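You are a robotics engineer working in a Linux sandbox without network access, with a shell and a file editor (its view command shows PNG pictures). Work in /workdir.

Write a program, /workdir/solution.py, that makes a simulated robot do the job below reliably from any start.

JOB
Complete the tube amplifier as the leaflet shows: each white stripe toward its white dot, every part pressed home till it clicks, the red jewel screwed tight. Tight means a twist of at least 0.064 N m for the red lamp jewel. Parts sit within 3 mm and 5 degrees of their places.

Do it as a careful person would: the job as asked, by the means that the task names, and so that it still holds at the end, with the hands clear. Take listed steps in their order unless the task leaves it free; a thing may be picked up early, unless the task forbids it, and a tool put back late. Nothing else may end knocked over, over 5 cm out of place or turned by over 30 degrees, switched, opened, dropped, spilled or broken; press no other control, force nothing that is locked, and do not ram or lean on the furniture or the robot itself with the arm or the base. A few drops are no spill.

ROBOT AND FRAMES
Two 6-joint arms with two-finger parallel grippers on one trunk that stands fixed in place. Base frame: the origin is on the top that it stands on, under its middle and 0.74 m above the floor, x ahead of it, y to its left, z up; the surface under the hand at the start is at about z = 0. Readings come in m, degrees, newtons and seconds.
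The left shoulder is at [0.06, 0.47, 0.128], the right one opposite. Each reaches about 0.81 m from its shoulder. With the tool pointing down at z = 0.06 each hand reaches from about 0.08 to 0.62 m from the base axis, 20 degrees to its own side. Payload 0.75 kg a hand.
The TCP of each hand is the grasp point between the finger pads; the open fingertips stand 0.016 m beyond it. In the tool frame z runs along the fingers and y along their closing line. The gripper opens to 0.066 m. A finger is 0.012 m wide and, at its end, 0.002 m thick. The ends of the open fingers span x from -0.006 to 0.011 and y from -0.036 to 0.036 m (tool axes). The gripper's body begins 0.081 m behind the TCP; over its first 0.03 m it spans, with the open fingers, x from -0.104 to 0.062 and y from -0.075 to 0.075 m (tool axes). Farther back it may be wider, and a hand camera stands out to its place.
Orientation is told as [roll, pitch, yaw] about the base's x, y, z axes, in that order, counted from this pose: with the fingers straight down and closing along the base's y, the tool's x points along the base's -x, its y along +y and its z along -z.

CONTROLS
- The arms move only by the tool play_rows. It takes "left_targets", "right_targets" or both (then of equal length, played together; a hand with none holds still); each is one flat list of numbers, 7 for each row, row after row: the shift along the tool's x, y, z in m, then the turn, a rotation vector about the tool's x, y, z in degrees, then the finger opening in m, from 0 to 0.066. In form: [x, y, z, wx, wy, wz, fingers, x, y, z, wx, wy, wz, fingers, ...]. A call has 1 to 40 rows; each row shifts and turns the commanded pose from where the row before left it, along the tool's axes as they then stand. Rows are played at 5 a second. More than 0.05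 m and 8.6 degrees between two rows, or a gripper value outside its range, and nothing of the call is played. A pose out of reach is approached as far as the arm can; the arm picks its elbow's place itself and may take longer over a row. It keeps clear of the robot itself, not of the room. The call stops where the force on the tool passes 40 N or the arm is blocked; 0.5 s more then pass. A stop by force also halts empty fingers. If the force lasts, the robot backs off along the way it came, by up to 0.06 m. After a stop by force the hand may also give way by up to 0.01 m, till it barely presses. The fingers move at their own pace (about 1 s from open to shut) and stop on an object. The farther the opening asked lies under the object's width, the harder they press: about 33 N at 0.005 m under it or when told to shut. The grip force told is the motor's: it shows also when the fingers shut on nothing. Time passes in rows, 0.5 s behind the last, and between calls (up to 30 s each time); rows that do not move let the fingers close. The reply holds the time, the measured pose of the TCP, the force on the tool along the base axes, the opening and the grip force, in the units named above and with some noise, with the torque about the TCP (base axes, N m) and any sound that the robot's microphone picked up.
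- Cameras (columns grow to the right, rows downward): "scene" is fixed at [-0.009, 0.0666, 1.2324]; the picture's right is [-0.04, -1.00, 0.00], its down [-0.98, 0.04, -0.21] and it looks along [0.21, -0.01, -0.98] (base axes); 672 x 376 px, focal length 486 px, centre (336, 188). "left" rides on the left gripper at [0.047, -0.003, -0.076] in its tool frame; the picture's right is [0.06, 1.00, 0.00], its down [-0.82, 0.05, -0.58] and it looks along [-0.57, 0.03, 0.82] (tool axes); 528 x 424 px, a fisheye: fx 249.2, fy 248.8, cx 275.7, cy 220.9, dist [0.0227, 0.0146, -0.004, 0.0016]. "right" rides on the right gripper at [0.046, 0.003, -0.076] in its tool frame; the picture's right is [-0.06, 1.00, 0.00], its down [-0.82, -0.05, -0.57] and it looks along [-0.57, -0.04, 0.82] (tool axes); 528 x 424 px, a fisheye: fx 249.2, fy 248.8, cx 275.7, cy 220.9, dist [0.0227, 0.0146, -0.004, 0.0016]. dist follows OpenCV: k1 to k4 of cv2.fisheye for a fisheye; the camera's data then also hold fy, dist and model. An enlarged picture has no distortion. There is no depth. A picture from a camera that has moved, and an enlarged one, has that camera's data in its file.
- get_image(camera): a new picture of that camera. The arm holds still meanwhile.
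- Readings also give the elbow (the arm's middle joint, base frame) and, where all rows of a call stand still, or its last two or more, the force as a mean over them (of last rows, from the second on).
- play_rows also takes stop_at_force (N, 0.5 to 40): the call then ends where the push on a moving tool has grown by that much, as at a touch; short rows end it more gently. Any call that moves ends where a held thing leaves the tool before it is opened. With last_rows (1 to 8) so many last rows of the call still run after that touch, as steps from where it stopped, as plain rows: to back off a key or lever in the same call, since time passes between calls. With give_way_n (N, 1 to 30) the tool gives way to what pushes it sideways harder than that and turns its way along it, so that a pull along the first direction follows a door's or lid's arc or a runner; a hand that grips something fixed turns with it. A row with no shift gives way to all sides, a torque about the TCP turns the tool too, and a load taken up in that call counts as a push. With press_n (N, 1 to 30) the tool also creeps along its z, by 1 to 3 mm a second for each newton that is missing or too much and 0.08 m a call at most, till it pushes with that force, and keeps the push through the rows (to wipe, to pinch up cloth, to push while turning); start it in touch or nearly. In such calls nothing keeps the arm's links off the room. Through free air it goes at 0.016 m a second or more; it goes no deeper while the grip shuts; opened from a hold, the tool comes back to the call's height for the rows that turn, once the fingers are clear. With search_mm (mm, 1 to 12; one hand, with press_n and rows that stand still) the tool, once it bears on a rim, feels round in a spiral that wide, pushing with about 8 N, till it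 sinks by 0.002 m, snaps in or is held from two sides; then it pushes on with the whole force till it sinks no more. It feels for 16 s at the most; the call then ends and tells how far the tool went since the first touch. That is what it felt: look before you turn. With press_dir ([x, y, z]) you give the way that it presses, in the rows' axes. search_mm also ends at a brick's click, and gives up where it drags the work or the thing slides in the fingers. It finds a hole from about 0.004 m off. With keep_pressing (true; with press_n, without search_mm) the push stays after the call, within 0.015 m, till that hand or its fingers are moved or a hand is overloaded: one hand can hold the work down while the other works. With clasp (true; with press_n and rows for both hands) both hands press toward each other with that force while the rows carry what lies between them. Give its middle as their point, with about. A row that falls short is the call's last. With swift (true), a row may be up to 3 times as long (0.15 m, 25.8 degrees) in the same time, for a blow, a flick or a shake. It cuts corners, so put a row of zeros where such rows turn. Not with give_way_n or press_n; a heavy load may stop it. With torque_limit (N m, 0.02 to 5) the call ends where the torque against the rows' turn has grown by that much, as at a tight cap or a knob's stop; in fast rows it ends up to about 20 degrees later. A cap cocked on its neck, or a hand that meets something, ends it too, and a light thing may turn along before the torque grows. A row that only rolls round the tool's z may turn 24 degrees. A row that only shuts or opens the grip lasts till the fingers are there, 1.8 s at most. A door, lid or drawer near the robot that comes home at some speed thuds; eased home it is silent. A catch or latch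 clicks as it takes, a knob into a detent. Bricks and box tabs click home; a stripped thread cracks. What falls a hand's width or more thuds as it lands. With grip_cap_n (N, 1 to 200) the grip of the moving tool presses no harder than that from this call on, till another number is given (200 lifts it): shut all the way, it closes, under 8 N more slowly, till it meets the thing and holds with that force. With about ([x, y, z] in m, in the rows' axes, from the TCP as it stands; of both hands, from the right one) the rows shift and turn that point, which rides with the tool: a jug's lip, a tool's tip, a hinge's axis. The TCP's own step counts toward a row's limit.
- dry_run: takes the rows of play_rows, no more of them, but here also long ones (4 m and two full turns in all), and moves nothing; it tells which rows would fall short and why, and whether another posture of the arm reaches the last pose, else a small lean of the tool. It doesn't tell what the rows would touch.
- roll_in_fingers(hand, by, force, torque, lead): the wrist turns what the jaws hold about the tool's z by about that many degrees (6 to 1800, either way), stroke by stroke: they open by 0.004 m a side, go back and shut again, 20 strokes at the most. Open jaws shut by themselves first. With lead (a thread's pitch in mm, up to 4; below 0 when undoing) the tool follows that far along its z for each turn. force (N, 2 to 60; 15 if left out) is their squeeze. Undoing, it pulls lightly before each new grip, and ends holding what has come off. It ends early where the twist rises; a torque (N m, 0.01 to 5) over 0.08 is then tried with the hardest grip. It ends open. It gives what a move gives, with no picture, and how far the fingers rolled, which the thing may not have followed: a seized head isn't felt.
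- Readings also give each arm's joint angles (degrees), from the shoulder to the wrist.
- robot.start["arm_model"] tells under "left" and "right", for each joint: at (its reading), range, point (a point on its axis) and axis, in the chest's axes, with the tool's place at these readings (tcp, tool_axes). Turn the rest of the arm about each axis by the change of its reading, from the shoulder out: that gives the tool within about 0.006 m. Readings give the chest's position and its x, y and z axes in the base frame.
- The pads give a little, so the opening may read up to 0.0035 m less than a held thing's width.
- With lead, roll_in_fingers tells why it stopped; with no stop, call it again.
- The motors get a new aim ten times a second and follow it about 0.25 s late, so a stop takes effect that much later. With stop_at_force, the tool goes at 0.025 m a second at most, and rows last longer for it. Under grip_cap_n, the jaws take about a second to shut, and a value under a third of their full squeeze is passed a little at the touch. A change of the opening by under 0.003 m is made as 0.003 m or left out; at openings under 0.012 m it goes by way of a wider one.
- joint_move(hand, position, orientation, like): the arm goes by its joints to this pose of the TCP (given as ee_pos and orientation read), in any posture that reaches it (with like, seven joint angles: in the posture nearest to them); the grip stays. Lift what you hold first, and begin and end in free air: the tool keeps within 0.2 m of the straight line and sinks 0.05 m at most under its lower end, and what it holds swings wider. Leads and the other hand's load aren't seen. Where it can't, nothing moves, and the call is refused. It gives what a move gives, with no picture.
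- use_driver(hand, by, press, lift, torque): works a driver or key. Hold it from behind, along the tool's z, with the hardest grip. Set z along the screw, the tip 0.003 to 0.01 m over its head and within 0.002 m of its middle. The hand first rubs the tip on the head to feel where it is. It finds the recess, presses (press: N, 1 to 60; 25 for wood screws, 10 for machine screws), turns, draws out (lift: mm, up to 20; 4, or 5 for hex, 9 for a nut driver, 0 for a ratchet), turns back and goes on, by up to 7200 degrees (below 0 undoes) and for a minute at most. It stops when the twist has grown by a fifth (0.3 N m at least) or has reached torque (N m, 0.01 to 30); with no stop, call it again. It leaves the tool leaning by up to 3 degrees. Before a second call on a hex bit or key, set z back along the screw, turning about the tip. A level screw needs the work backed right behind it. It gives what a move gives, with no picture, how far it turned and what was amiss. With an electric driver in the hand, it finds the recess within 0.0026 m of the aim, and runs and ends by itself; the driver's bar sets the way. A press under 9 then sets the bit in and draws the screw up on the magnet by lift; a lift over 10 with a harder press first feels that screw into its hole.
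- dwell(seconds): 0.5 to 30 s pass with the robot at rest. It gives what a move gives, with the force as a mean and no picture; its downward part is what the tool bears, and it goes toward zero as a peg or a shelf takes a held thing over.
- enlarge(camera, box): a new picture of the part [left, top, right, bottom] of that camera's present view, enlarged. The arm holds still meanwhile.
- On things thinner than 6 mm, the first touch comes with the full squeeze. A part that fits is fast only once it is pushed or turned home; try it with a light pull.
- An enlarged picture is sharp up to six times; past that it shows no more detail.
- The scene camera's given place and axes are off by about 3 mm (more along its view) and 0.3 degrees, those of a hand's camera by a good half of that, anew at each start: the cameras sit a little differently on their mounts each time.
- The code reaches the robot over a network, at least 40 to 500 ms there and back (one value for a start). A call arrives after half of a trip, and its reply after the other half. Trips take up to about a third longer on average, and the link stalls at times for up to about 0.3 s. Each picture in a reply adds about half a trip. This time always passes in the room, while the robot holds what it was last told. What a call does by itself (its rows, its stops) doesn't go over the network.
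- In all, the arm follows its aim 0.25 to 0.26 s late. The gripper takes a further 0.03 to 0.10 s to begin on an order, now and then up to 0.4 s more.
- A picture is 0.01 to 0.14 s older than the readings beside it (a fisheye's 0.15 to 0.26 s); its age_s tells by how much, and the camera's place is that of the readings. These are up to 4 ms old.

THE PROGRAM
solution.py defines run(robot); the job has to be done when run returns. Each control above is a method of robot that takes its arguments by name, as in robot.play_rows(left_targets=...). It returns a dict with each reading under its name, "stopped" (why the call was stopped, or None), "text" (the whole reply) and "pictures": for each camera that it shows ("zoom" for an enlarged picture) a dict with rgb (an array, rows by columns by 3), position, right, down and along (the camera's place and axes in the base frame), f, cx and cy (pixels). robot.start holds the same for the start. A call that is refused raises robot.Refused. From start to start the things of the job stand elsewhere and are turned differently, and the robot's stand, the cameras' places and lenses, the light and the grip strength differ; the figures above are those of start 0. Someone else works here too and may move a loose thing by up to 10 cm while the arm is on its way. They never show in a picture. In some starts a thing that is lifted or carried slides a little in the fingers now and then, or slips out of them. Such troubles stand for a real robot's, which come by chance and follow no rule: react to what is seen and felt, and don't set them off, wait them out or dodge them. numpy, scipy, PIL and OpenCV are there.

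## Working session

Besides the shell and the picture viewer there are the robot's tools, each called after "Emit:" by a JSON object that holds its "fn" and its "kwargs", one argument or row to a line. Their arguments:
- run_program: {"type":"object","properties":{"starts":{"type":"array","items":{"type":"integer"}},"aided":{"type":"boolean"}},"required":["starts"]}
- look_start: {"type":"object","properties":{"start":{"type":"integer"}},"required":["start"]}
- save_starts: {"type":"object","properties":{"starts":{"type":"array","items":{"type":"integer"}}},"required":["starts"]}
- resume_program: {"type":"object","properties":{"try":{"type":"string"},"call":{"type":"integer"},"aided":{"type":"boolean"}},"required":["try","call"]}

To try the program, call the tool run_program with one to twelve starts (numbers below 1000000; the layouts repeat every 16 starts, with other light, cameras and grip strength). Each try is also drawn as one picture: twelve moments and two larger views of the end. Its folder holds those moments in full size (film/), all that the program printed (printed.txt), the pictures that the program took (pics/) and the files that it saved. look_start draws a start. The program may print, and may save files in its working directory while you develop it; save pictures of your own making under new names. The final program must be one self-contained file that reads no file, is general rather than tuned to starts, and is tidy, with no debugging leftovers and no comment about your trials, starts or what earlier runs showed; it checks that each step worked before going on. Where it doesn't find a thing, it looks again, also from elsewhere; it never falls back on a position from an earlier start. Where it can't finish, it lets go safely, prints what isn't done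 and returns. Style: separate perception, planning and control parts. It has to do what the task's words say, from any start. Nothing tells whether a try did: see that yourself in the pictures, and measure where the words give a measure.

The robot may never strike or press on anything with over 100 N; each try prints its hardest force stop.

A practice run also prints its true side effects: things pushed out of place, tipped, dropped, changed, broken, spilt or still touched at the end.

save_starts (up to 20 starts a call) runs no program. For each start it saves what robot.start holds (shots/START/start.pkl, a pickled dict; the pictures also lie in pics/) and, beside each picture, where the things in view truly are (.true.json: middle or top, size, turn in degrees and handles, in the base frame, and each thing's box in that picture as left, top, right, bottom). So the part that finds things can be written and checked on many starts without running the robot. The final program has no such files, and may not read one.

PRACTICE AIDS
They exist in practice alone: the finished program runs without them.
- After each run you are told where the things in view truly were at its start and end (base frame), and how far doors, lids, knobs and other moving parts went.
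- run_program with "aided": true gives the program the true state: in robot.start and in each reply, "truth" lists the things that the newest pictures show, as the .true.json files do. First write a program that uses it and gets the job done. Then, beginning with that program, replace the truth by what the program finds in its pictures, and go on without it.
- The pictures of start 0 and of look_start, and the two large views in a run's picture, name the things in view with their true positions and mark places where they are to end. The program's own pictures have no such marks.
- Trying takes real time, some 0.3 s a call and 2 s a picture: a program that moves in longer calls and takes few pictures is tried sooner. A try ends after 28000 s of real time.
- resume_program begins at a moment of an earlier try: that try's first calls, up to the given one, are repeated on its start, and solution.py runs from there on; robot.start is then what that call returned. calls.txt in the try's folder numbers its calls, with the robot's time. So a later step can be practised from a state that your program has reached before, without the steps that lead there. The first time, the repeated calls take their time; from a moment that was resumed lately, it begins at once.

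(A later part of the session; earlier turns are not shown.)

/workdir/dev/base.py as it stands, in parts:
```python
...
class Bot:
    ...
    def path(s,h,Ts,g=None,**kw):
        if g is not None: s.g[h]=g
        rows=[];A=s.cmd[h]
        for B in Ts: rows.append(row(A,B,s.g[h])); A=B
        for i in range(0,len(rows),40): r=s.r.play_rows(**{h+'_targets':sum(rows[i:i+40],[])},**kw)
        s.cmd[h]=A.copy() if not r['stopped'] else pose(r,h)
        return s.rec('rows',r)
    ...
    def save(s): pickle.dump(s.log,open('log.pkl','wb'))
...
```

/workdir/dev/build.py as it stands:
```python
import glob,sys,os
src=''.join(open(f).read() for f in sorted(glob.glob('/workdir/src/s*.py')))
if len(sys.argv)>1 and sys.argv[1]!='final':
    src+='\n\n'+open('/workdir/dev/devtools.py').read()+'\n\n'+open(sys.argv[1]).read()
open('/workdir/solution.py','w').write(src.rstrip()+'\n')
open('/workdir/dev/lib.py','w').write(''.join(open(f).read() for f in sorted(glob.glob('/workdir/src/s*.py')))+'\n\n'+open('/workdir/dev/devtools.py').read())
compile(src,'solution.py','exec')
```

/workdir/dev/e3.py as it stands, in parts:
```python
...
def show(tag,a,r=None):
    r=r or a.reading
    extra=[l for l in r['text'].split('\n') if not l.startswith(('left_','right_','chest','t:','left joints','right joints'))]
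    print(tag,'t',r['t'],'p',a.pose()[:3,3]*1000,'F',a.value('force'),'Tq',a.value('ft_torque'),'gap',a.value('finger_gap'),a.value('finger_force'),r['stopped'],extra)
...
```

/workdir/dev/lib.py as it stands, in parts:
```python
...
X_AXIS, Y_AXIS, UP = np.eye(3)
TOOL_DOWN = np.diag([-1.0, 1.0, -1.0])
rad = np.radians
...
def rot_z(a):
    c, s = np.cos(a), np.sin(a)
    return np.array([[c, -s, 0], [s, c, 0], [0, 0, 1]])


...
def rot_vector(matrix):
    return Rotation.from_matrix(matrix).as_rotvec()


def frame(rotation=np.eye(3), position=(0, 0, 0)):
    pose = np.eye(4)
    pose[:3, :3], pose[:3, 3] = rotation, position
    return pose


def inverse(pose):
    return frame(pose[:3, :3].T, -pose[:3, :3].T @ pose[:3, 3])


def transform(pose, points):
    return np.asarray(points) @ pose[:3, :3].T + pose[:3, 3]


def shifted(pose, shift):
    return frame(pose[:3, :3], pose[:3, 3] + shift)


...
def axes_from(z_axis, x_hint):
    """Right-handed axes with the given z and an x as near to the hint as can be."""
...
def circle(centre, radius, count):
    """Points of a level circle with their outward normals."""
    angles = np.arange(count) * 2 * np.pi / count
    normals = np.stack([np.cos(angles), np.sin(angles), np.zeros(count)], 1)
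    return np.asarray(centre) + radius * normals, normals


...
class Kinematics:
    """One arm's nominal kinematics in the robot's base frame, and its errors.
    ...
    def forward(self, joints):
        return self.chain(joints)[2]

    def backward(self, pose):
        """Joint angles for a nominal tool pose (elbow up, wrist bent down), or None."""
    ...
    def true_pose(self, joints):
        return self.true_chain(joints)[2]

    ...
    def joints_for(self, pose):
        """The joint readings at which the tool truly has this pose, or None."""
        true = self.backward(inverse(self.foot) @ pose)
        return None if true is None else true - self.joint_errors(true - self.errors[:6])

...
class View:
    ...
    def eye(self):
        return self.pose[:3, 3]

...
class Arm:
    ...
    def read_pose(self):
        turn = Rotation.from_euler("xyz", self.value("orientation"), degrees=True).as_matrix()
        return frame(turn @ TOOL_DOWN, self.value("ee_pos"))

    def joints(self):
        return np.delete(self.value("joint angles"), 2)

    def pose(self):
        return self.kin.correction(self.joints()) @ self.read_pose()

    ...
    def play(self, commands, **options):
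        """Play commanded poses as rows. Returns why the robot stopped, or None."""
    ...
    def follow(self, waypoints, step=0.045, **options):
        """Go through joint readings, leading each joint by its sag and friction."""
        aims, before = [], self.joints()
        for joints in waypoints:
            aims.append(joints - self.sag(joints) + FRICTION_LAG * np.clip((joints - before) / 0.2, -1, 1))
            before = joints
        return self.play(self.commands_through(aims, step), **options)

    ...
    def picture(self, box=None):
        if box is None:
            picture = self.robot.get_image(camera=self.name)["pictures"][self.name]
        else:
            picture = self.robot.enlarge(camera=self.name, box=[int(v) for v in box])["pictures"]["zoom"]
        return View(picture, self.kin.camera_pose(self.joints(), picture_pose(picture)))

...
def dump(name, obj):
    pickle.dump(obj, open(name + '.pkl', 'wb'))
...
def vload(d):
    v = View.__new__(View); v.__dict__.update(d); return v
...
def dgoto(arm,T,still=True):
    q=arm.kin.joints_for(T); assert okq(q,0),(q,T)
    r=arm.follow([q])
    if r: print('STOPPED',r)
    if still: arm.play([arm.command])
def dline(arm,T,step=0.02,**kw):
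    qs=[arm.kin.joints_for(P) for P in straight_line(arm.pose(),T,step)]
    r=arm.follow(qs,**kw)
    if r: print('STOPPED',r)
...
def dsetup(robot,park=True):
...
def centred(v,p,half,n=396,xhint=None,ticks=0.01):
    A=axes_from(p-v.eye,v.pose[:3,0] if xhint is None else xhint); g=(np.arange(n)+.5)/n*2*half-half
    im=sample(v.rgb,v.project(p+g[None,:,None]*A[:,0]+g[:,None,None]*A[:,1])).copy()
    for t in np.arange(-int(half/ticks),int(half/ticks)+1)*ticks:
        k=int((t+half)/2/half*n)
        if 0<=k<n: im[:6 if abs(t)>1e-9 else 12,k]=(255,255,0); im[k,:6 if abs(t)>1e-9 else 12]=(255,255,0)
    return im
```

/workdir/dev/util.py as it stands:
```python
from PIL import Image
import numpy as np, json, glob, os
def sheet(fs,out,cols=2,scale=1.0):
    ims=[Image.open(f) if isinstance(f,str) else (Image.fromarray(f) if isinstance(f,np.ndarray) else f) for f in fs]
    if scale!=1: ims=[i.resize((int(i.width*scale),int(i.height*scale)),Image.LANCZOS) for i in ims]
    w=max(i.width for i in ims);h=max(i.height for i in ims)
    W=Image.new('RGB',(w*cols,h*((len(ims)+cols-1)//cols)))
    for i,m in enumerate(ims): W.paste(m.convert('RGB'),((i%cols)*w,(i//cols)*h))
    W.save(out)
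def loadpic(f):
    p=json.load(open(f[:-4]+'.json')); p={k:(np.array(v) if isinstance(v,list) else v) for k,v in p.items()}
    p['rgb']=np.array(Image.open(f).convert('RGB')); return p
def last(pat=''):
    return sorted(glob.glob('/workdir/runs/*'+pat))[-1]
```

View /workdir/pics/a.png

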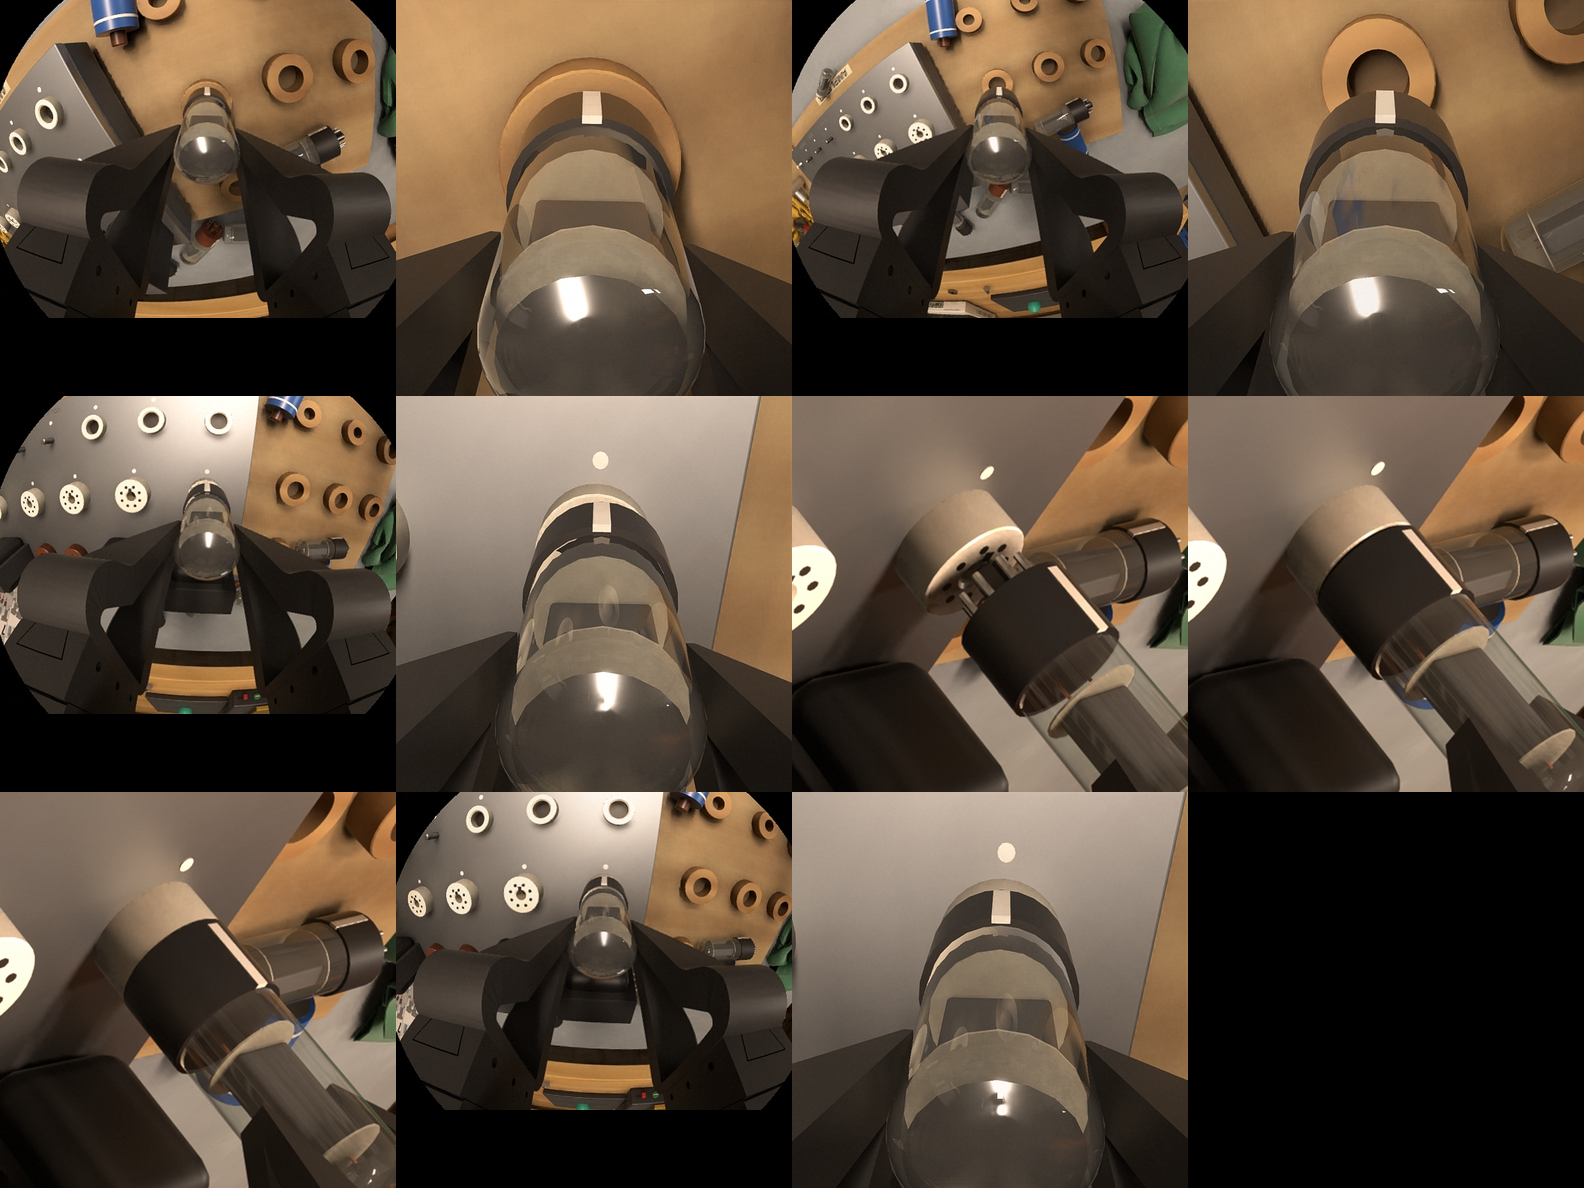

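```bash
cd /workdir
cat > dev/e4.py <<'E'
STRIPE=157
def settle(arm,q,s,tag=''):
    arm.follow([q-s*1.0, q-s*0.45])
    for k in range(2):
        e=q-arm.joints(); c=arm.kin.backward(arm.command)
        print(tag,k,'rem',e*s)
        arm.play([arm.kin.forward(c+e*np.where(e*s>0,1,0))])
    print(tag,'end',(q-arm.joints())*s, (arm.pose()[:3,3]-arm.kin.true_pose(q)[:3,3])*1000)
def run(robot):
    arms=dsetup(robot); L,R=arms['left'],arms['right']; V=[]
    p=np.array([-0.012,0.245,0.104]); stripe=rad(STRIPE)
    Rg=rot_z(stripe-np.pi)@TOOL_DOWN; off=Rg@[-0.004,0,0]
    L.opening=0.05
    dgoto(L,frame(Rg,p+off+[0,0,0.06])); 
    q0=L.kin.joints_for(frame(Rg,p+off+[0,0,0.03])); q1=L.kin.joints_for(frame(Rg,p+off+[0,0,-0.012]))
    settle(L,q0,np.sign(q1-q0),'a')
    dline(L,frame(Rg,p+off+[0,0,-0.012])); show('at',L)
    L.opening=0.0; L.play([L.command]); show('grip',L)
    g=inverse(L.pose())@frame(rot_z(stripe),[p[0],p[1],0.011])
    dline(L,shifted(L.pose(),[0,0,0.1]))
    # part frame at handover: axis toward upper left
    P=frame(axes_from([0,1,1],-X_AXIS),[-0.17,-0.14,0.12])
    dgoto(L,P@inverse(g)); P=L.pose()@g
    print('L q',L.joints())
    # right hand: tool z perpendicular to the axis, x toward the top
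    Rr=axes_from([0,1,-1],P[:3,2]); 
    R.opening=0.05
    def at(s,back): return frame(Rr,transform(P,[0,0,s])-Rr@[0.004,0,back-0.008*0])
    dgoto(R,at(0.022,0.07)); print('R q',R.joints()); V.append(R.picture().rgb); V.append(L.picture().rgb)
    for s in (0.022,0.045,0.052):
        q0=R.kin.joints_for(at(s,0.05)); q1=R.kin.joints_for(at(s,0.005))
        settle(R,q0,np.sign(q1-q0),'b')
        dline(R,at(s,0.005)); show('R at %.3f'%s,R); print('   err',(R.pose()[:3,3]-at(s,0.005)[:3,3])*1000)
        V.append(R.picture().rgb)
        dline(R,at(s,0.05))
    dline(R,at(0.022,0.05)); dline(R,at(0.022,0.005))
    R.opening=0; R.play([R.command]); show('R grip',R); L.reading=R.reading; show('L',L); V.append(R.picture().rgb)
    L.opening=0.05; L.play([L.command]); show('L open',L); V.append(R.picture().rgb)
    T=L.pose(); back=T@frame(np.eye(3),[0,0,-0.06]); dline(L,back); V.append(R.picture().rgb); V.append(L.picture().rgb)
    T2=P@frame(rot_z(rad(-80)))@inverse(g)
    dgoto(L,T2@frame(np.eye(3),[0,0,-0.06])); dline(L,T2); show('L again',L); V.append(L.picture().rgb)
    L.opening=0; L.play([L.command]); show('L grip',L)
    R.opening=0.05; R.play([R.command]); show('R open',R); dline(R,at(0.022,0.07)); V.append(R.picture().rgb); V.append(L.picture().rgb)
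    L.opening=0.05; L.play([L.command]); show('drop',L); r=robot.dwell(seconds=4); print(r['text'][-200:]); 
    dump('views',V)
E
python3 dev/build.py dev/e4.py
```

```text
(no output)
```

Emit:
{"fn": "run_program", "kwargs": {
  "starts": [4],
  "aided": true
}}

```text
start 4: the program crashed; ended at 11 s after 10 calls; force stops 0; side effects: none; picture: runs/010_start4/film.png
truly, at the start (base frame, m): amplifier chassis middle [0.347, 0.13, 0.069], turned -90.0 degrees; small tube middle [0.197, 0.127, 0.019], turned 25.0 degrees; small tube middle [0.208, -0.343, 0.01], turned 7.0 degrees; small tube middle [0.466, -0.254, 0.019], turned 142.0 degrees; blue capacitor middle [0.231, 0.346, 0.025], turned 73.0 degrees; blue capacitor middle [0.459, 0.453, 0.025], turned 100.0 degrees; brown rectifier tube middle [0.517, 0.292, 0.017], turned -137.0 degrees; black power tube middle [0.335, 0.375, 0.058], turned -113.0 degrees; black power tube middle [0.527, 0.37, 0.015], turned -31.0 degrees; black power tube middle [0.409, 0.444, 0.024], turned 18.0 degrees; black power tube middle [0.56, 0.193, 0.015], turned -84.0 degrees; tube shield middle [0.155, -0.131, 0.013], turned 76.0 degrees; tube shield middle [0.3, -0.185, 0.04], turned -78.0 degrees; tube shield middle [0.319, -0.244, 0.022], turned -87.0 degrees; pointer knob middle [0.384, -0.135, 0.019], turned -61.0 degrees; pointer knob middle [0.152, -0.291, 0.01], turned 70.0 degrees
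truly, at the end (base frame, m): amplifier chassis middle [0.347, 0.13, 0.069], turned -90.0 degrees; small tube middle [0.197, 0.127, 0.019], turned 25.0 degrees; small tube middle [0.208, -0.343, 0.01], turned 7.0 degrees; small tube middle [0.466, -0.254, 0.019], turned 142.0 degrees; blue capacitor middle [0.231, 0.346, 0.025], turned 73.0 degrees; blue capacitor middle [0.459, 0.453, 0.025], turned 100.0 degrees; brown rectifier tube middle [0.517, 0.292, 0.017], turned -137.0 degrees; black power tube middle [0.335, 0.375, 0.058], turned -113.0 degrees; black power tube middle [0.527, 0.37, 0.015], turned -31.0 degrees; black power tube middle [0.409, 0.444, 0.024], turned 18.0 degrees; black power tube middle [0.56, 0.193, 0.015], turned -84.0 degrees; tube shield middle [0.155, -0.131, 0.013], turned 76.0 degrees; tube shield middle [0.3, -0.185, 0.04], turned -78.0 degrees; tube shield middle [0.319, -0.244, 0.022], turned -87.0 degrees; pointer knob middle [0.384, -0.135, 0.019], turned -61.0 degrees; pointer knob middle [0.152, -0.291, 0.01], turned 70.0 degrees
a 0 rem [0.6246 0.2482 0.1691 0.2899 0.0204 0.3576]
a 1 rem [ 0.0246 -0.0518  0.0691 -0.0101 -0.0796 -0.2424]
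a end [ 0.0246 -0.0518  0.0691 -0.1101 -0.0796 -0.2424] [-0.0334 -0.0393 -0.3636]
Traceback (most recent call last):
  File "solution.py", line 589, in run
    dline(L,frame(Rg,p+off+[0,0,-0.012])); show('at',L)
                                           ^^^^
NameError: name 'show' is not defined
```

```bash
cd /workdir; sed -n '2,5p' dev/e3.py >> dev/devtools.py; tail -5 dev/devtools.py; sed -i '$d' dev/devtools.py; tail -3 dev/devtools.py; python3 dev/build.py dev/e4.py
```

```text
    return im
def show(tag,a,r=None):
    r=r or a.reading
    extra=[l for l in r['text'].split('\n') if not l.startswith(('left_','right_','chest','t:','left joints','right joints'))]
    print(tag,'t',r['t'],'p',a.pose()[:3,3]*1000,'F',a.value('force'),'Tq',a.value('ft_torque'),'gap',a.value('finger_gap'),a.value('finger_force'),r['stopped'],extra)
def show(tag,a,r=None):
    r=r or a.reading
    extra=[l for l in r['text'].split('\n') if not l.startswith(('left_','right_','chest','t:','left joints','right joints'))]
```

Emit:
{"fn": "run_program", "kwargs": {
  "starts": [4],
  "aided": true
}}

```text
start 4: the program ran to its end; ended at 62 s after 56 calls; force stops 0; side effects: none; picture: runs/011_start4/film.png
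truly, at the start (base frame, m): amplifier chassis middle [0.347, 0.13, 0.069], turned -90.0 degrees; small tube middle [0.197, 0.127, 0.019], turned 25.0 degrees; small tube middle [0.208, -0.343, 0.01], turned 7.0 degrees; small tube middle [0.466, -0.254, 0.019], turned 142.0 degrees; blue capacitor middle [0.231, 0.346, 0.025], turned 73.0 degrees; blue capacitor middle [0.459, 0.453, 0.025], turned 100.0 degrees; brown rectifier tube middle [0.517, 0.292, 0.017], turned -137.0 degrees; black power tube middle [0.335, 0.375, 0.058], turned -113.0 degrees; black power tube middle [0.527, 0.37, 0.015], turned -31.0 degrees; black power tube middle [0.409, 0.444, 0.024], turned 18.0 degrees; black power tube middle [0.56, 0.193, 0.015], turned -84.0 degrees; tube shield middle [0.155, -0.131, 0.013], turned 76.0 degrees; tube shield middle [0.3, -0.185, 0.04], turned -78.0 degrees; tube shield middle [0.319, -0.244, 0.022], turned -87.0 degrees; pointer knob middle [0.384, -0.135, 0.019], turned -61.0 degrees; pointer knob middle [0.152, -0.291, 0.01], turned 70.0 degrees
truly, at the end (base frame, m): amplifier chassis middle [0.347, 0.13, 0.069], turned -90.0 degrees; small tube middle [0.197, 0.127, 0.019], turned 25.0 degrees; small tube middle [0.466, -0.254, 0.019], turned 142.0 degrees; blue capacitor middle [0.231, 0.346, 0.025], turned 73.0 degrees; blue capacitor middle [0.459, 0.453, 0.025], turned 100.0 degrees; brown rectifier tube middle [0.517, 0.292, 0.017], turned -137.0 degrees; black power tube middle [0.171, 0.073, 0.016], turned 178.0 degrees; black power tube middle [0.527, 0.37, 0.015], turned -31.0 degrees; black power tube middle [0.409, 0.444, 0.024], turned 18.0 degrees; black power tube middle [0.56, 0.193, 0.015], turned -84.0 degrees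; tube shield middle [0.155, -0.131, 0.013], turned 76.0 degrees; tube shield middle [0.3, -0.185, 0.04], turned -78.0 degrees; tube shield middle [0.319, -0.244, 0.022], turned -87.0 degrees; pointer knob middle [0.384, -0.135, 0.019], turned -61.0 degrees; pointer knob middle [0.152, -0.291, 0.01], turned 70.0 degrees; pointer knob middle [0.434, -0.123, 0.019], turned 75.0 degrees
a 0 rem [0.5246 0.1482 0.3691 0.3899 0.2204 0.3576]
a 1 rem [ 0.1246 -0.0518  0.0691 -0.1101  0.1204 -0.0424]
a end [ 0.0246 -0.0518  0.0691 -0.1101 -0.0796 -0.0424] [-0.1268 -0.3438 -0.1672]
L q [ 65.8  -5.2 117.9  36.6  30.7  38.8]
R q [ 69.2  -5.6 118.2  28.3  28.7 134.7]
b 0 rem [0.5251 0.0707 0.4222 0.595  0.1193 0.3952]
b 1 rem [-0.0749 -0.0293  0.0222  0.095   0.0193  0.1952]
b end [-0.0749 -0.0293 -0.1778 -0.605   0.1193 -0.4048] [-1.6205  0.3659  1.4183]
   err [ 0.7597  0.0826 -1.1786]
b 0 rem [0.4521 0.2397 0.4257 0.6144 0.3087 0.5513]
b 1 rem [ 0.0521 -0.1603 -0.0743 -0.0856  0.0087  0.0513]
b end [-0.0479 -0.1603 -0.0743 -0.0856 -0.0913 -0.2487] [-0.012  -0.0761 -0.2727]
   err [ 0.7673 -0.9385 -0.6764]
b 0 rem [ 0.5465  0.2348  0.7267  0.1471 -0.0331  0.0792]
b 1 rem [ 0.1465 -0.0652 -0.2733 -0.5529  0.1669 -0.4208]
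b end [-0.1535 -0.0652 -0.2733 -0.4529 -0.1331 -0.4208] [-1.3772  1.1409  2.1667]
   err [ 0.4439 -0.33   -0.8028]
ght_joint angles: [68.9, -6.0, 0.0, 118.4, 28.4, 29.2, 134.6]
right_elbow: [0.0699, -0.444, 0.433]
chest position: [0.0, 0.0001, 0.1281]
chest axes: [[1.0, 0.0, 0.0], [0.0, 1.0, 0.0], [0.0, 0.0, 1.0]]
```

```bash
cd /workdir; sed -n '5p' dev/e3.py >> dev/devtools.py; tail -4 dev/devtools.py;  python3 - <<'E'
import pickle,sys
sys.path.insert(0,'dev')
from util import *
V=pickle.load(open('runs/011_start4/views.pkl','rb'))
print(len(V))
sheet(V,'pics/a.png',4,0.75)
E
```

```text
def show(tag,a,r=None):
    r=r or a.reading
    extra=[l for l in r['text'].split('\n') if not l.startswith(('left_','right_','chest','t:','left joints','right joints'))]
    print(tag,'t',r['t'],'p',a.pose()[:3,3]*1000,'F',a.value('force'),'Tq',a.value('ft_torque'),'gap',a.value('finger_gap'),a.value('finger_force'),r['stopped'],extra)
12
```

View /workdir/pics/a.png

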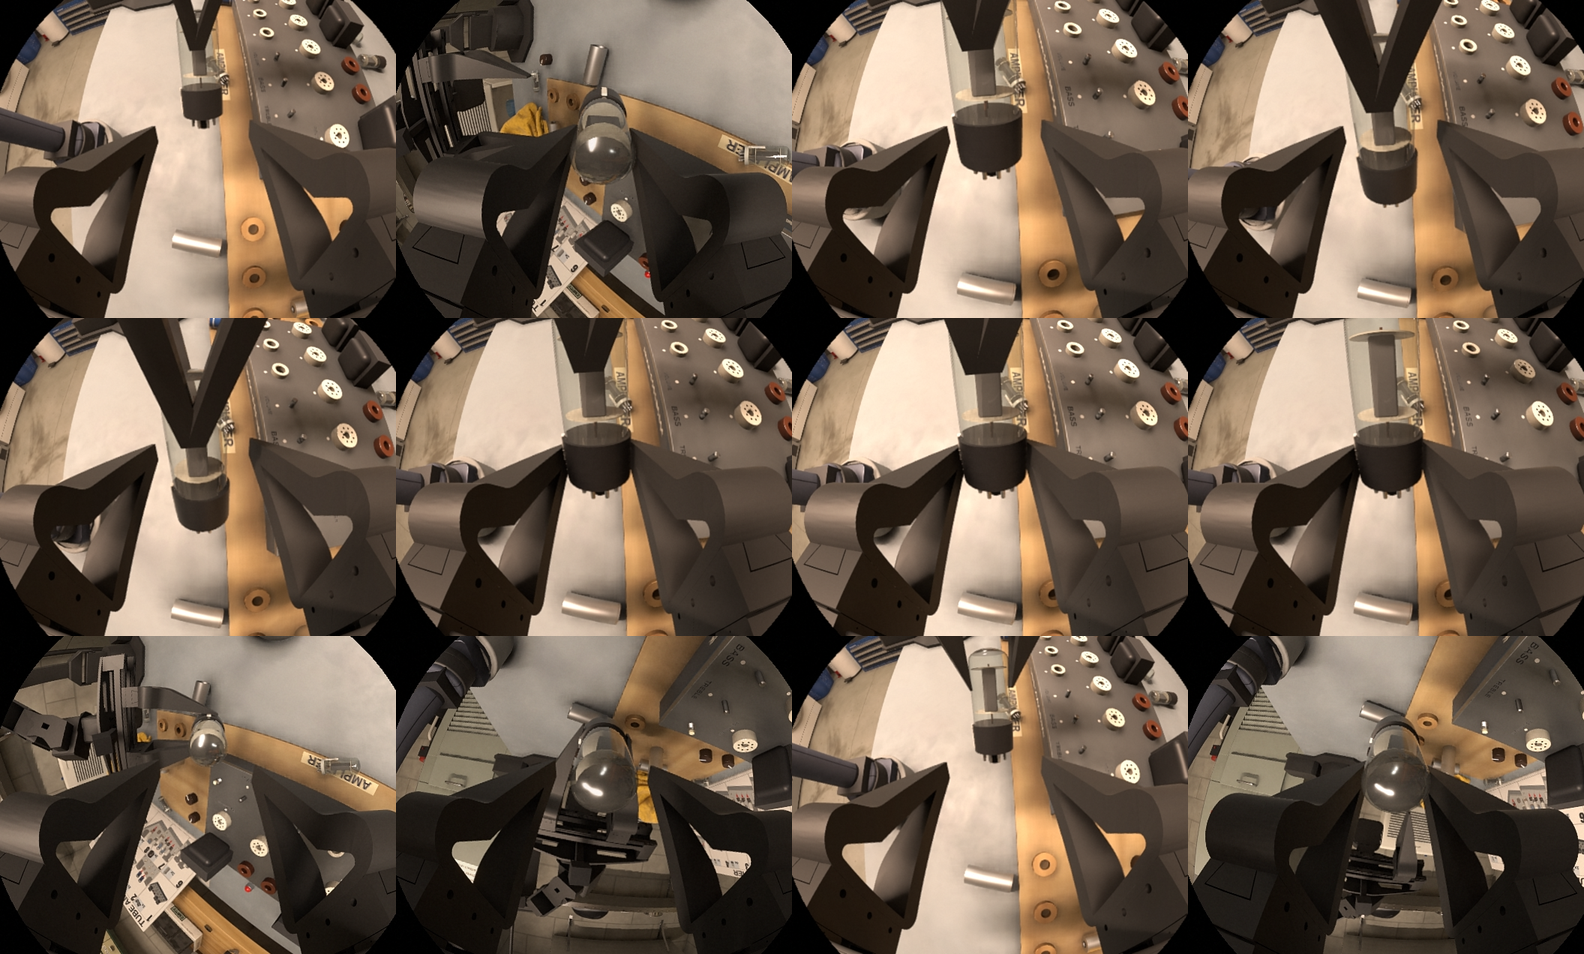

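```bash
cd /workdir
cat > dev/e5.py <<'E'
def run(robot):
    arms=dsetup(robot); L,R=arms['left'],arms['right']; D=[]
    for q in ([69.2,-5.6,118.2,28.3,28.7,134.7],[45,25,50,10,100,20.]):
        R.follow([np.array(q)]); c=R.kin.backward(R.command)
        for d in [0.1]*16+[0]*3+[-0.1]*22+[0.3]*8+[0.05]*8:
            c=c+d; R.play([R.kin.forward(c)]); D.append((c.copy(),R.joints(),R.kin.backward(R.read_pose())))
    dump('d',D)
E
python3 dev/build.py dev/e5.py
```

```text
(no output)
```

Emit:
{"fn": "run_program", "kwargs": {
  "starts": [4]
}}

```text
start 4: the program ran to its end; ended at 112 s after 120 calls; force stops 0; side effects: none; picture: runs/012_start4/film.png
truly, at the start (base frame, m): amplifier chassis middle [0.347, 0.13, 0.069], turned -90.0 degrees; small tube middle [0.197, 0.127, 0.019], turned 25.0 degrees; small tube middle [0.208, -0.343, 0.01], turned 7.0 degrees; small tube middle [0.466, -0.254, 0.019], turned 142.0 degrees; blue capacitor middle [0.231, 0.346, 0.025], turned 73.0 degrees; blue capacitor middle [0.459, 0.453, 0.025], turned 100.0 degrees; brown rectifier tube middle [0.517, 0.292, 0.017], turned -137.0 degrees; black power tube middle [0.335, 0.375, 0.058], turned -113.0 degrees; black power tube middle [0.527, 0.37, 0.015], turned -31.0 degrees; black power tube middle [0.409, 0.444, 0.024], turned 18.0 degrees; black power tube middle [0.56, 0.193, 0.015], turned -84.0 degrees; tube shield middle [0.155, -0.131, 0.013], turned 76.0 degrees; tube shield middle [0.3, -0.185, 0.04], turned -78.0 degrees; tube shield middle [0.319, -0.244, 0.022], turned -87.0 degrees; pointer knob middle [0.384, -0.135, 0.019], turned -61.0 degrees; pointer knob middle [0.152, -0.291, 0.01], turned 70.0 degrees
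truly, at the end (base frame, m): amplifier chassis middle [0.347, 0.13, 0.069], turned -90.0 degrees; small tube middle [0.197, 0.127, 0.019], turned 25.0 degrees; small tube middle [0.208, -0.343, 0.01], turned 7.0 degrees; small tube middle [0.466, -0.254, 0.019], turned 142.0 degrees; blue capacitor middle [0.231, 0.346, 0.025], turned 73.0 degrees; blue capacitor middle [0.459, 0.453, 0.025], turned 100.0 degrees; brown rectifier tube middle [0.517, 0.292, 0.017], turned -137.0 degrees; black power tube middle [0.335, 0.375, 0.058], turned -113.0 degrees; black power tube middle [0.527, 0.37, 0.015], turned -31.0 degrees; black power tube middle [0.409, 0.444, 0.024], turned 18.0 degrees; black power tube middle [0.56, 0.193, 0.015], turned -84.0 degrees; tube shield middle [0.155, -0.131, 0.013], turned 76.0 degrees; tube shield middle [0.3, -0.185, 0.04], turned -78.0 degrees; tube shield middle [0.319, -0.244, 0.022], turned -87.0 degrees; pointer knob middle [0.384, -0.135, 0.019], turned -61.0 degrees; pointer knob middle [0.152, -0.291, 0.01], turned 70.0 degrees
```

```bash
cd /workdir; python3 - <<'E'
import pickle,sys,numpy as np,cv2
sys.path.insert(0,'dev')
from util import *
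D=pickle.load(open(last()+'/d.pkl','rb'))
n=len(D)//2
im=np.full((800,1500,3),255,np.uint8)
for b in range(2):
    d=D[b*n:(b+1)*n]; c=np.array([x[0] for x in d]); q=np.array([x[1] for x in d])
    for j in range(6):
        x0=j*250+10; y0=b*400+250
        for arr,col in ((c[:,j]-c[0,j],(0,0,255)),(q[:,j]-c[0,j],(255,0,0))):
            pts=np.stack([x0+np.arange(n)*4,y0-arr*60],1).astype(np.int32)
            cv2.polylines(im,[pts],False,col,1)
            for p in pts: cv2.circle(im,tuple(int(v) for v in p),1,col,-1)
Image.fromarray(im).save('pics/a.png')
E
```

```text
(no output)
```

View /workdir/pics/a.png

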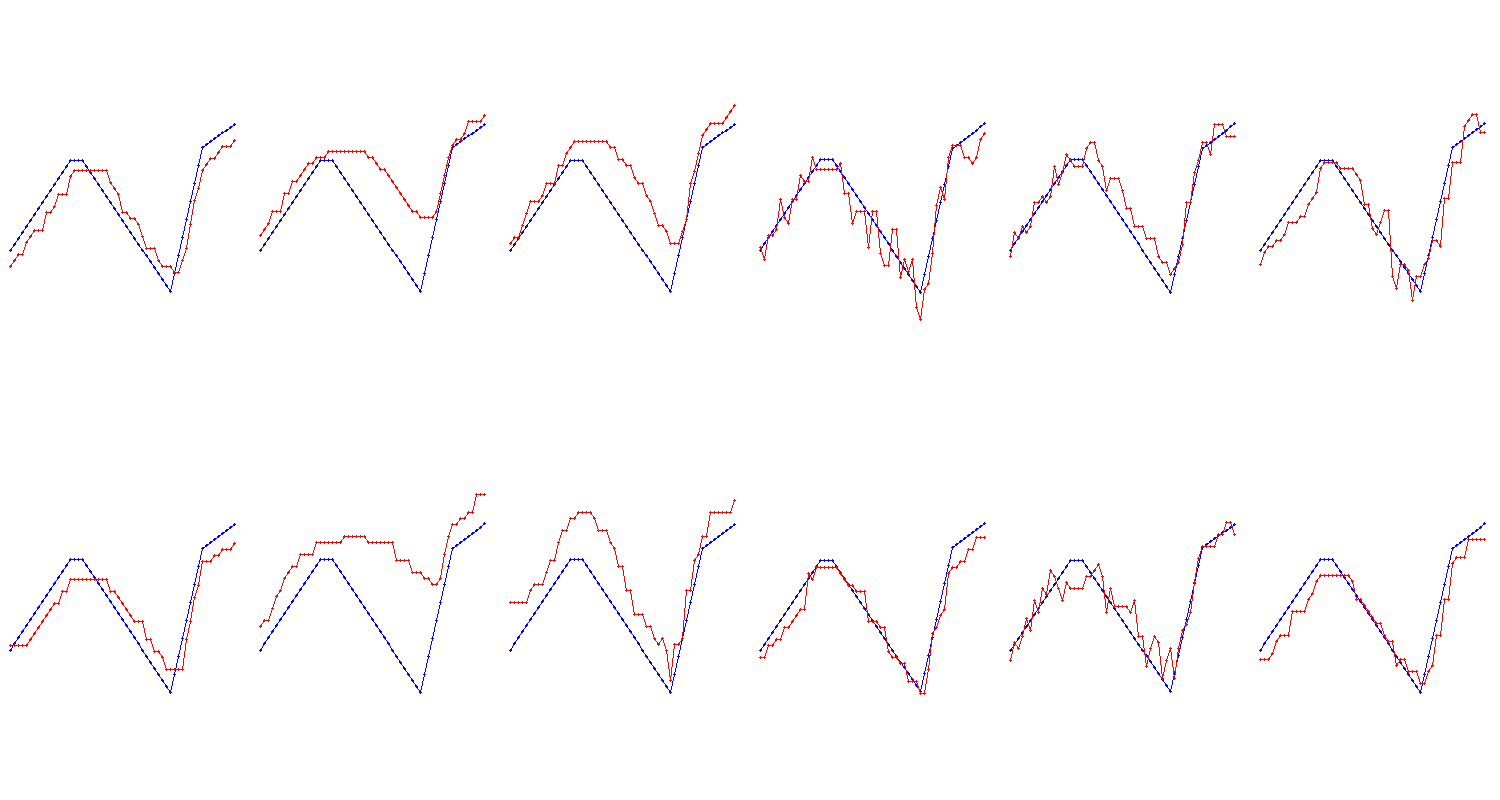

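```bash
cd /workdir
python3 dev/build.py dev/e5.py; python3 - <<'E'
import sys; sys.path.insert(0,'dev')
from lib import *
from util import *
V=pickle.load(open('runs/008_start4/views.pkl','rb'))
for i,(n,p,v) in enumerate(V): print(i,n,p,np.round(vload(v).eye,3),vload(v).focal[0].round())
D=pickle.load(open('runs/012_start4/d.pkl','rb'))
k=Kinematics('right',[0.06,-0.47,0.128],np.eye(4),(0,0))
for b in range(2):
    d=D[b*57:(b+1)*57]
    for seg in (slice(4,16),slice(28,41)):
        e=np.array([k.forward(x[2])[:3,3]-k.forward(x[0])[:3,3] for x in d[seg]])*1000
        r=np.array([np.degrees(rot_vector(k.forward(x[2])[:3,:3]@k.forward(x[0])[:3,:3].T)) for x in d[seg]])
        print(e.mean(0),e.std(0),r.std(0))
E
```

```text
0 small tube [-0.15  -0.003  0.019] [-0.14  -0.008  0.248] 974.0
1 small tube [-0.15  -0.003  0.019] [-0.309  0.052  0.176] 1028.0
2 blue capacitor [-0.116  0.216  0.025] [-0.106  0.212  0.252] 966.0
3 blue capacitor [-0.116  0.216  0.025] [-0.275  0.27   0.181] 1016.0
4 blue capacitor [0.112 0.323 0.025] [0.118 0.334 0.254] 1099.0
5 blue capacitor [0.112 0.323 0.025] [-0.046  0.378  0.182] 1018.0
6 brown rectifier tube [0.17  0.162 0.017] [0.16  0.151 0.246] 1094.0
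7 brown rectifier tube [0.17  0.162 0.017] [0.103 0.204 0.231] 1010.0
8 black power tube [-0.012  0.245  0.058] [-0.023  0.236  0.287] 1095.0
9 black power tube [-0.012  0.245  0.058] [-0.172  0.299  0.214] 1016.0
10 black power tube [0.18  0.24  0.015] [0.172 0.228 0.244] 990.0
11 black power tube [0.18  0.24  0.015] [0.126 0.279 0.233] 1210.0
12 black power tube [0.062 0.314 0.024] [0.067 0.304 0.254] 1240.0
13 black power tube [0.062 0.314 0.024] [-0.097  0.367  0.18 ] 1017.0
14 black power tube [0.213 0.063 0.015] [0.198 0.06  0.243] 1052.0
15 black power tube [0.213 0.063 0.015] [0.198 0.06  0.243] 1052.0
16 jewel [ 0.21 -0.07  0.01] [ 0.193 -0.071  0.238] 1564.0
17 jewel [ 0.21 -0.07  0.01] [ 0.196 -0.069  0.24 ] 1578.0
18 shaft [-0.066 -0.013  0.065] [-0.08  -0.015  0.293] 1580.0
19 shaft [-0.066 -0.013  0.065] [-0.216  0.065  0.219] 1575.0
20 capsock [ 0.07  -0.011  0.065] [ 0.079 -0.004  0.294] 1578.0
21 capsock [ 0.07  -0.011  0.065] [-0.089  0.043  0.22 ] 1582.0
22 oct [-0.004  0.077  0.065] [0.005 0.082 0.293] 1580.0
23 oct [-0.004  0.077  0.065] [-0.162  0.131  0.221] 1580.0
24 nov [-0.069  0.095  0.06 ] [-0.059  0.096  0.287] 1585.0
25 nov [-0.069  0.095  0.06 ] [-0.228  0.15   0.216] 1582.0
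26 small tube [-0.139 -0.473  0.01 ] [-0.125 -0.467  0.237] 962.0
27 small tube [-0.139 -0.473  0.01 ] [-0.267 -0.515  0.194] 987.0
28 small tube [ 0.119 -0.384  0.019] [ 0.122 -0.399  0.246] 988.0
29 small tube [ 0.119 -0.384  0.019] [-0.037 -0.436  0.178] 1004.0
30 tube shield [-0.192 -0.261  0.013] [-0.178 -0.256  0.241] 971.0
31 tube shield [-0.192 -0.261  0.013] [-0.325 -0.326  0.188] 1022.0
32 tube shield [-0.047 -0.315  0.04 ] [-0.044 -0.33   0.266] 986.0
33 tube shield [-0.047 -0.315  0.04 ] [-0.204 -0.369  0.198] 1006.0
34 tube shield [-0.028 -0.374  0.022] [-0.014 -0.376  0.25 ] 1044.0
35 tube shield [-0.028 -0.374  0.022] [-0.184 -0.426  0.181] 1002.0
36 pointer knob [ 0.037 -0.265  0.019] [ 0.045 -0.278  0.246] 1580.0
37 pointer knob [ 0.037 -0.265  0.019] [-0.027 -0.296  0.236] 1575.0
38 pointer knob [-0.195 -0.421  0.01 ] [-0.18  -0.423  0.238] 1575.0
39 pointer knob [-0.195 -0.421  0.01 ] [-0.323 -0.462  0.195] 1566.0
40 post [-0.071 -0.157  0.065] [-0.061 -0.171  0.293] 1578.0
41 post [-0.071 -0.157  0.065] [-0.228 -0.21   0.223] 1578.0
[ 1.9988 -2.0162 -2.8167] [0.2865 0.3983 0.6236] [0.1528 0.1146 0.1032]
[ -4.146   -4.6014 -16.0317] [0.3756 0.6789 0.5087] [0.1401 0.118  0.118 ]
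[ 2.7534 -2.8608 -6.4331] [0.4103 0.4715 0.6787] [0.2515 0.1802 0.0997]
[ -1.1416   2.3835 -16.9749] [0.5806 0.6825 1.2323] [0.1976 0.1901 0.0989]
```

```bash
cd /workdir; python3 - <<'E'
import sys; sys.path.insert(0,'dev')
from lib import *
from util import *
V=pickle.load(open('runs/008_start4/views.pkl','rb'))
ims=[]
for i,h in ((0,.04),(26,.04),(28,.04),(2,.045),(6,.06),(10,.06),(12,.06),(30,.04),(34,.04),(16,.02),(36,.02),(39,.02)):
    n,p,v=V[i]; ims.append(centred(vload(v),p,h))
sheet(ims,'pics/a.png',4)
E
```

```text
(no output)
```

View /workdir/pics/a.png

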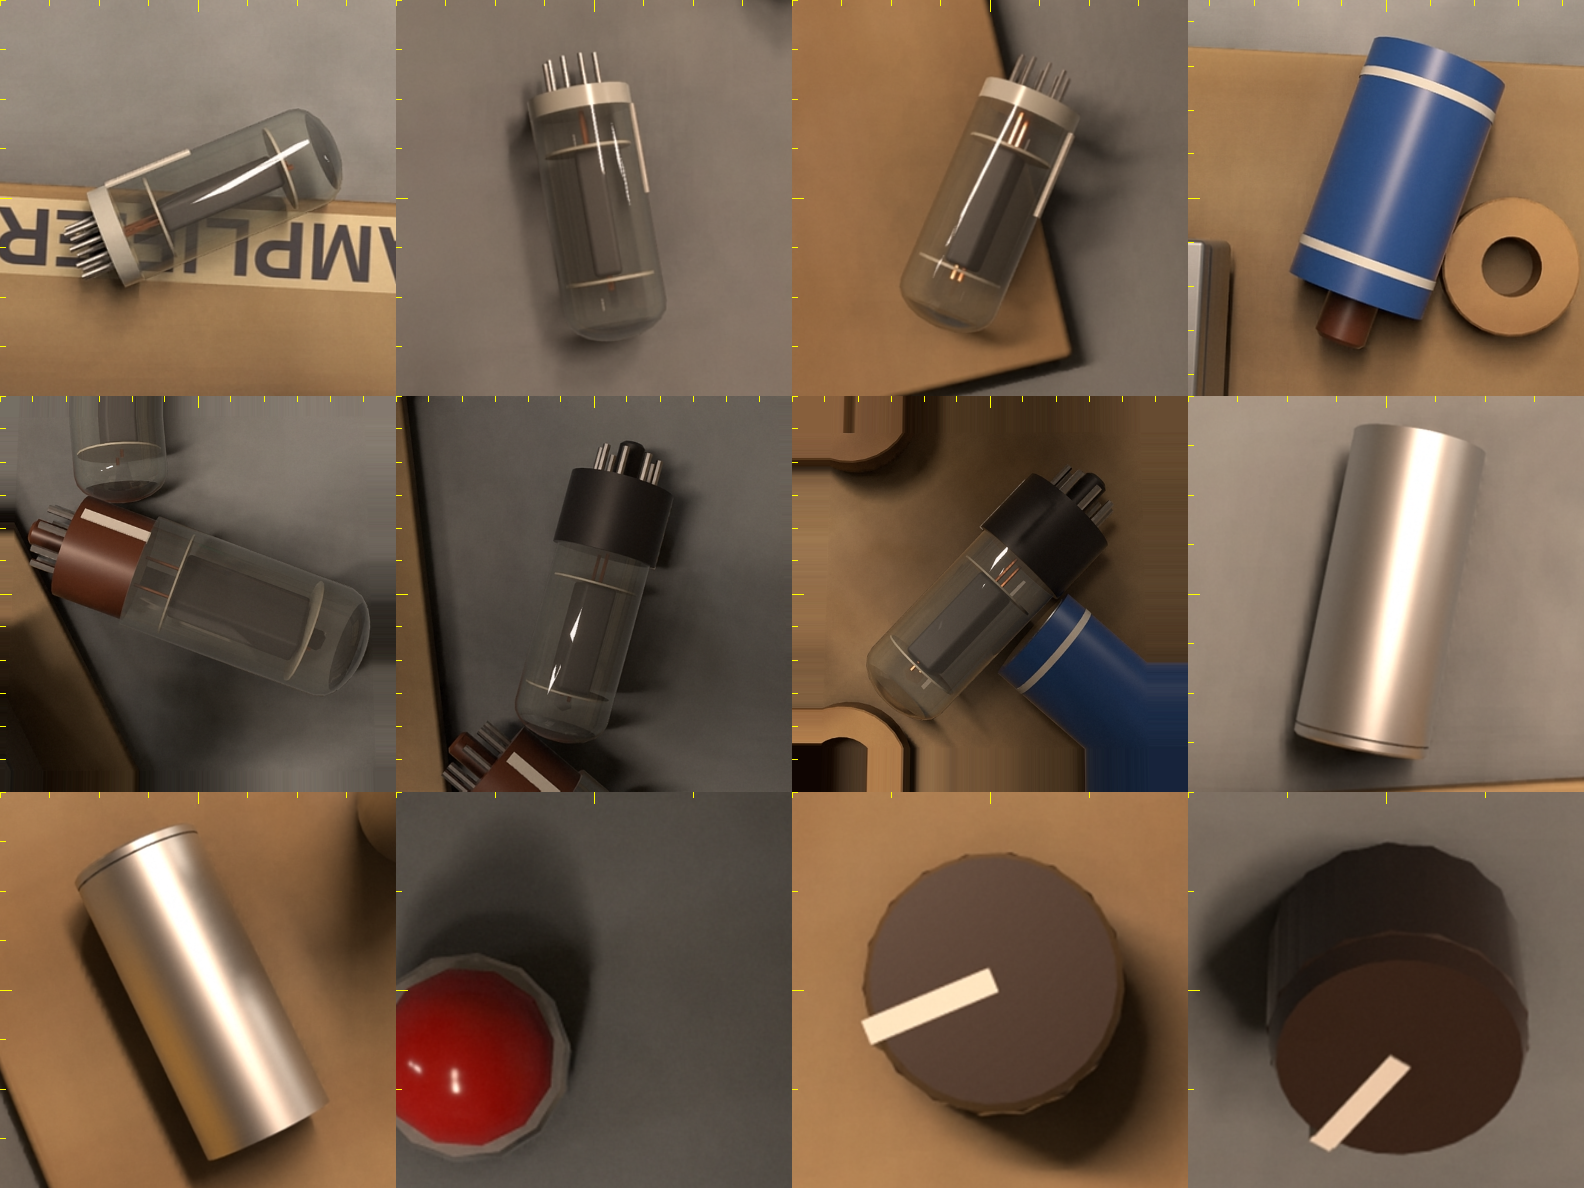

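```bash
cd /workdir; python3 - <<'E'
import sys; sys.path.insert(0,'dev')
from util import *
sheet([f'shots/{i}/pics/000_{"right" if i%2 else "left"}.png' for i in range(16)],'pics/a.png',4,0.75)
E
```

```text
(no output)
```

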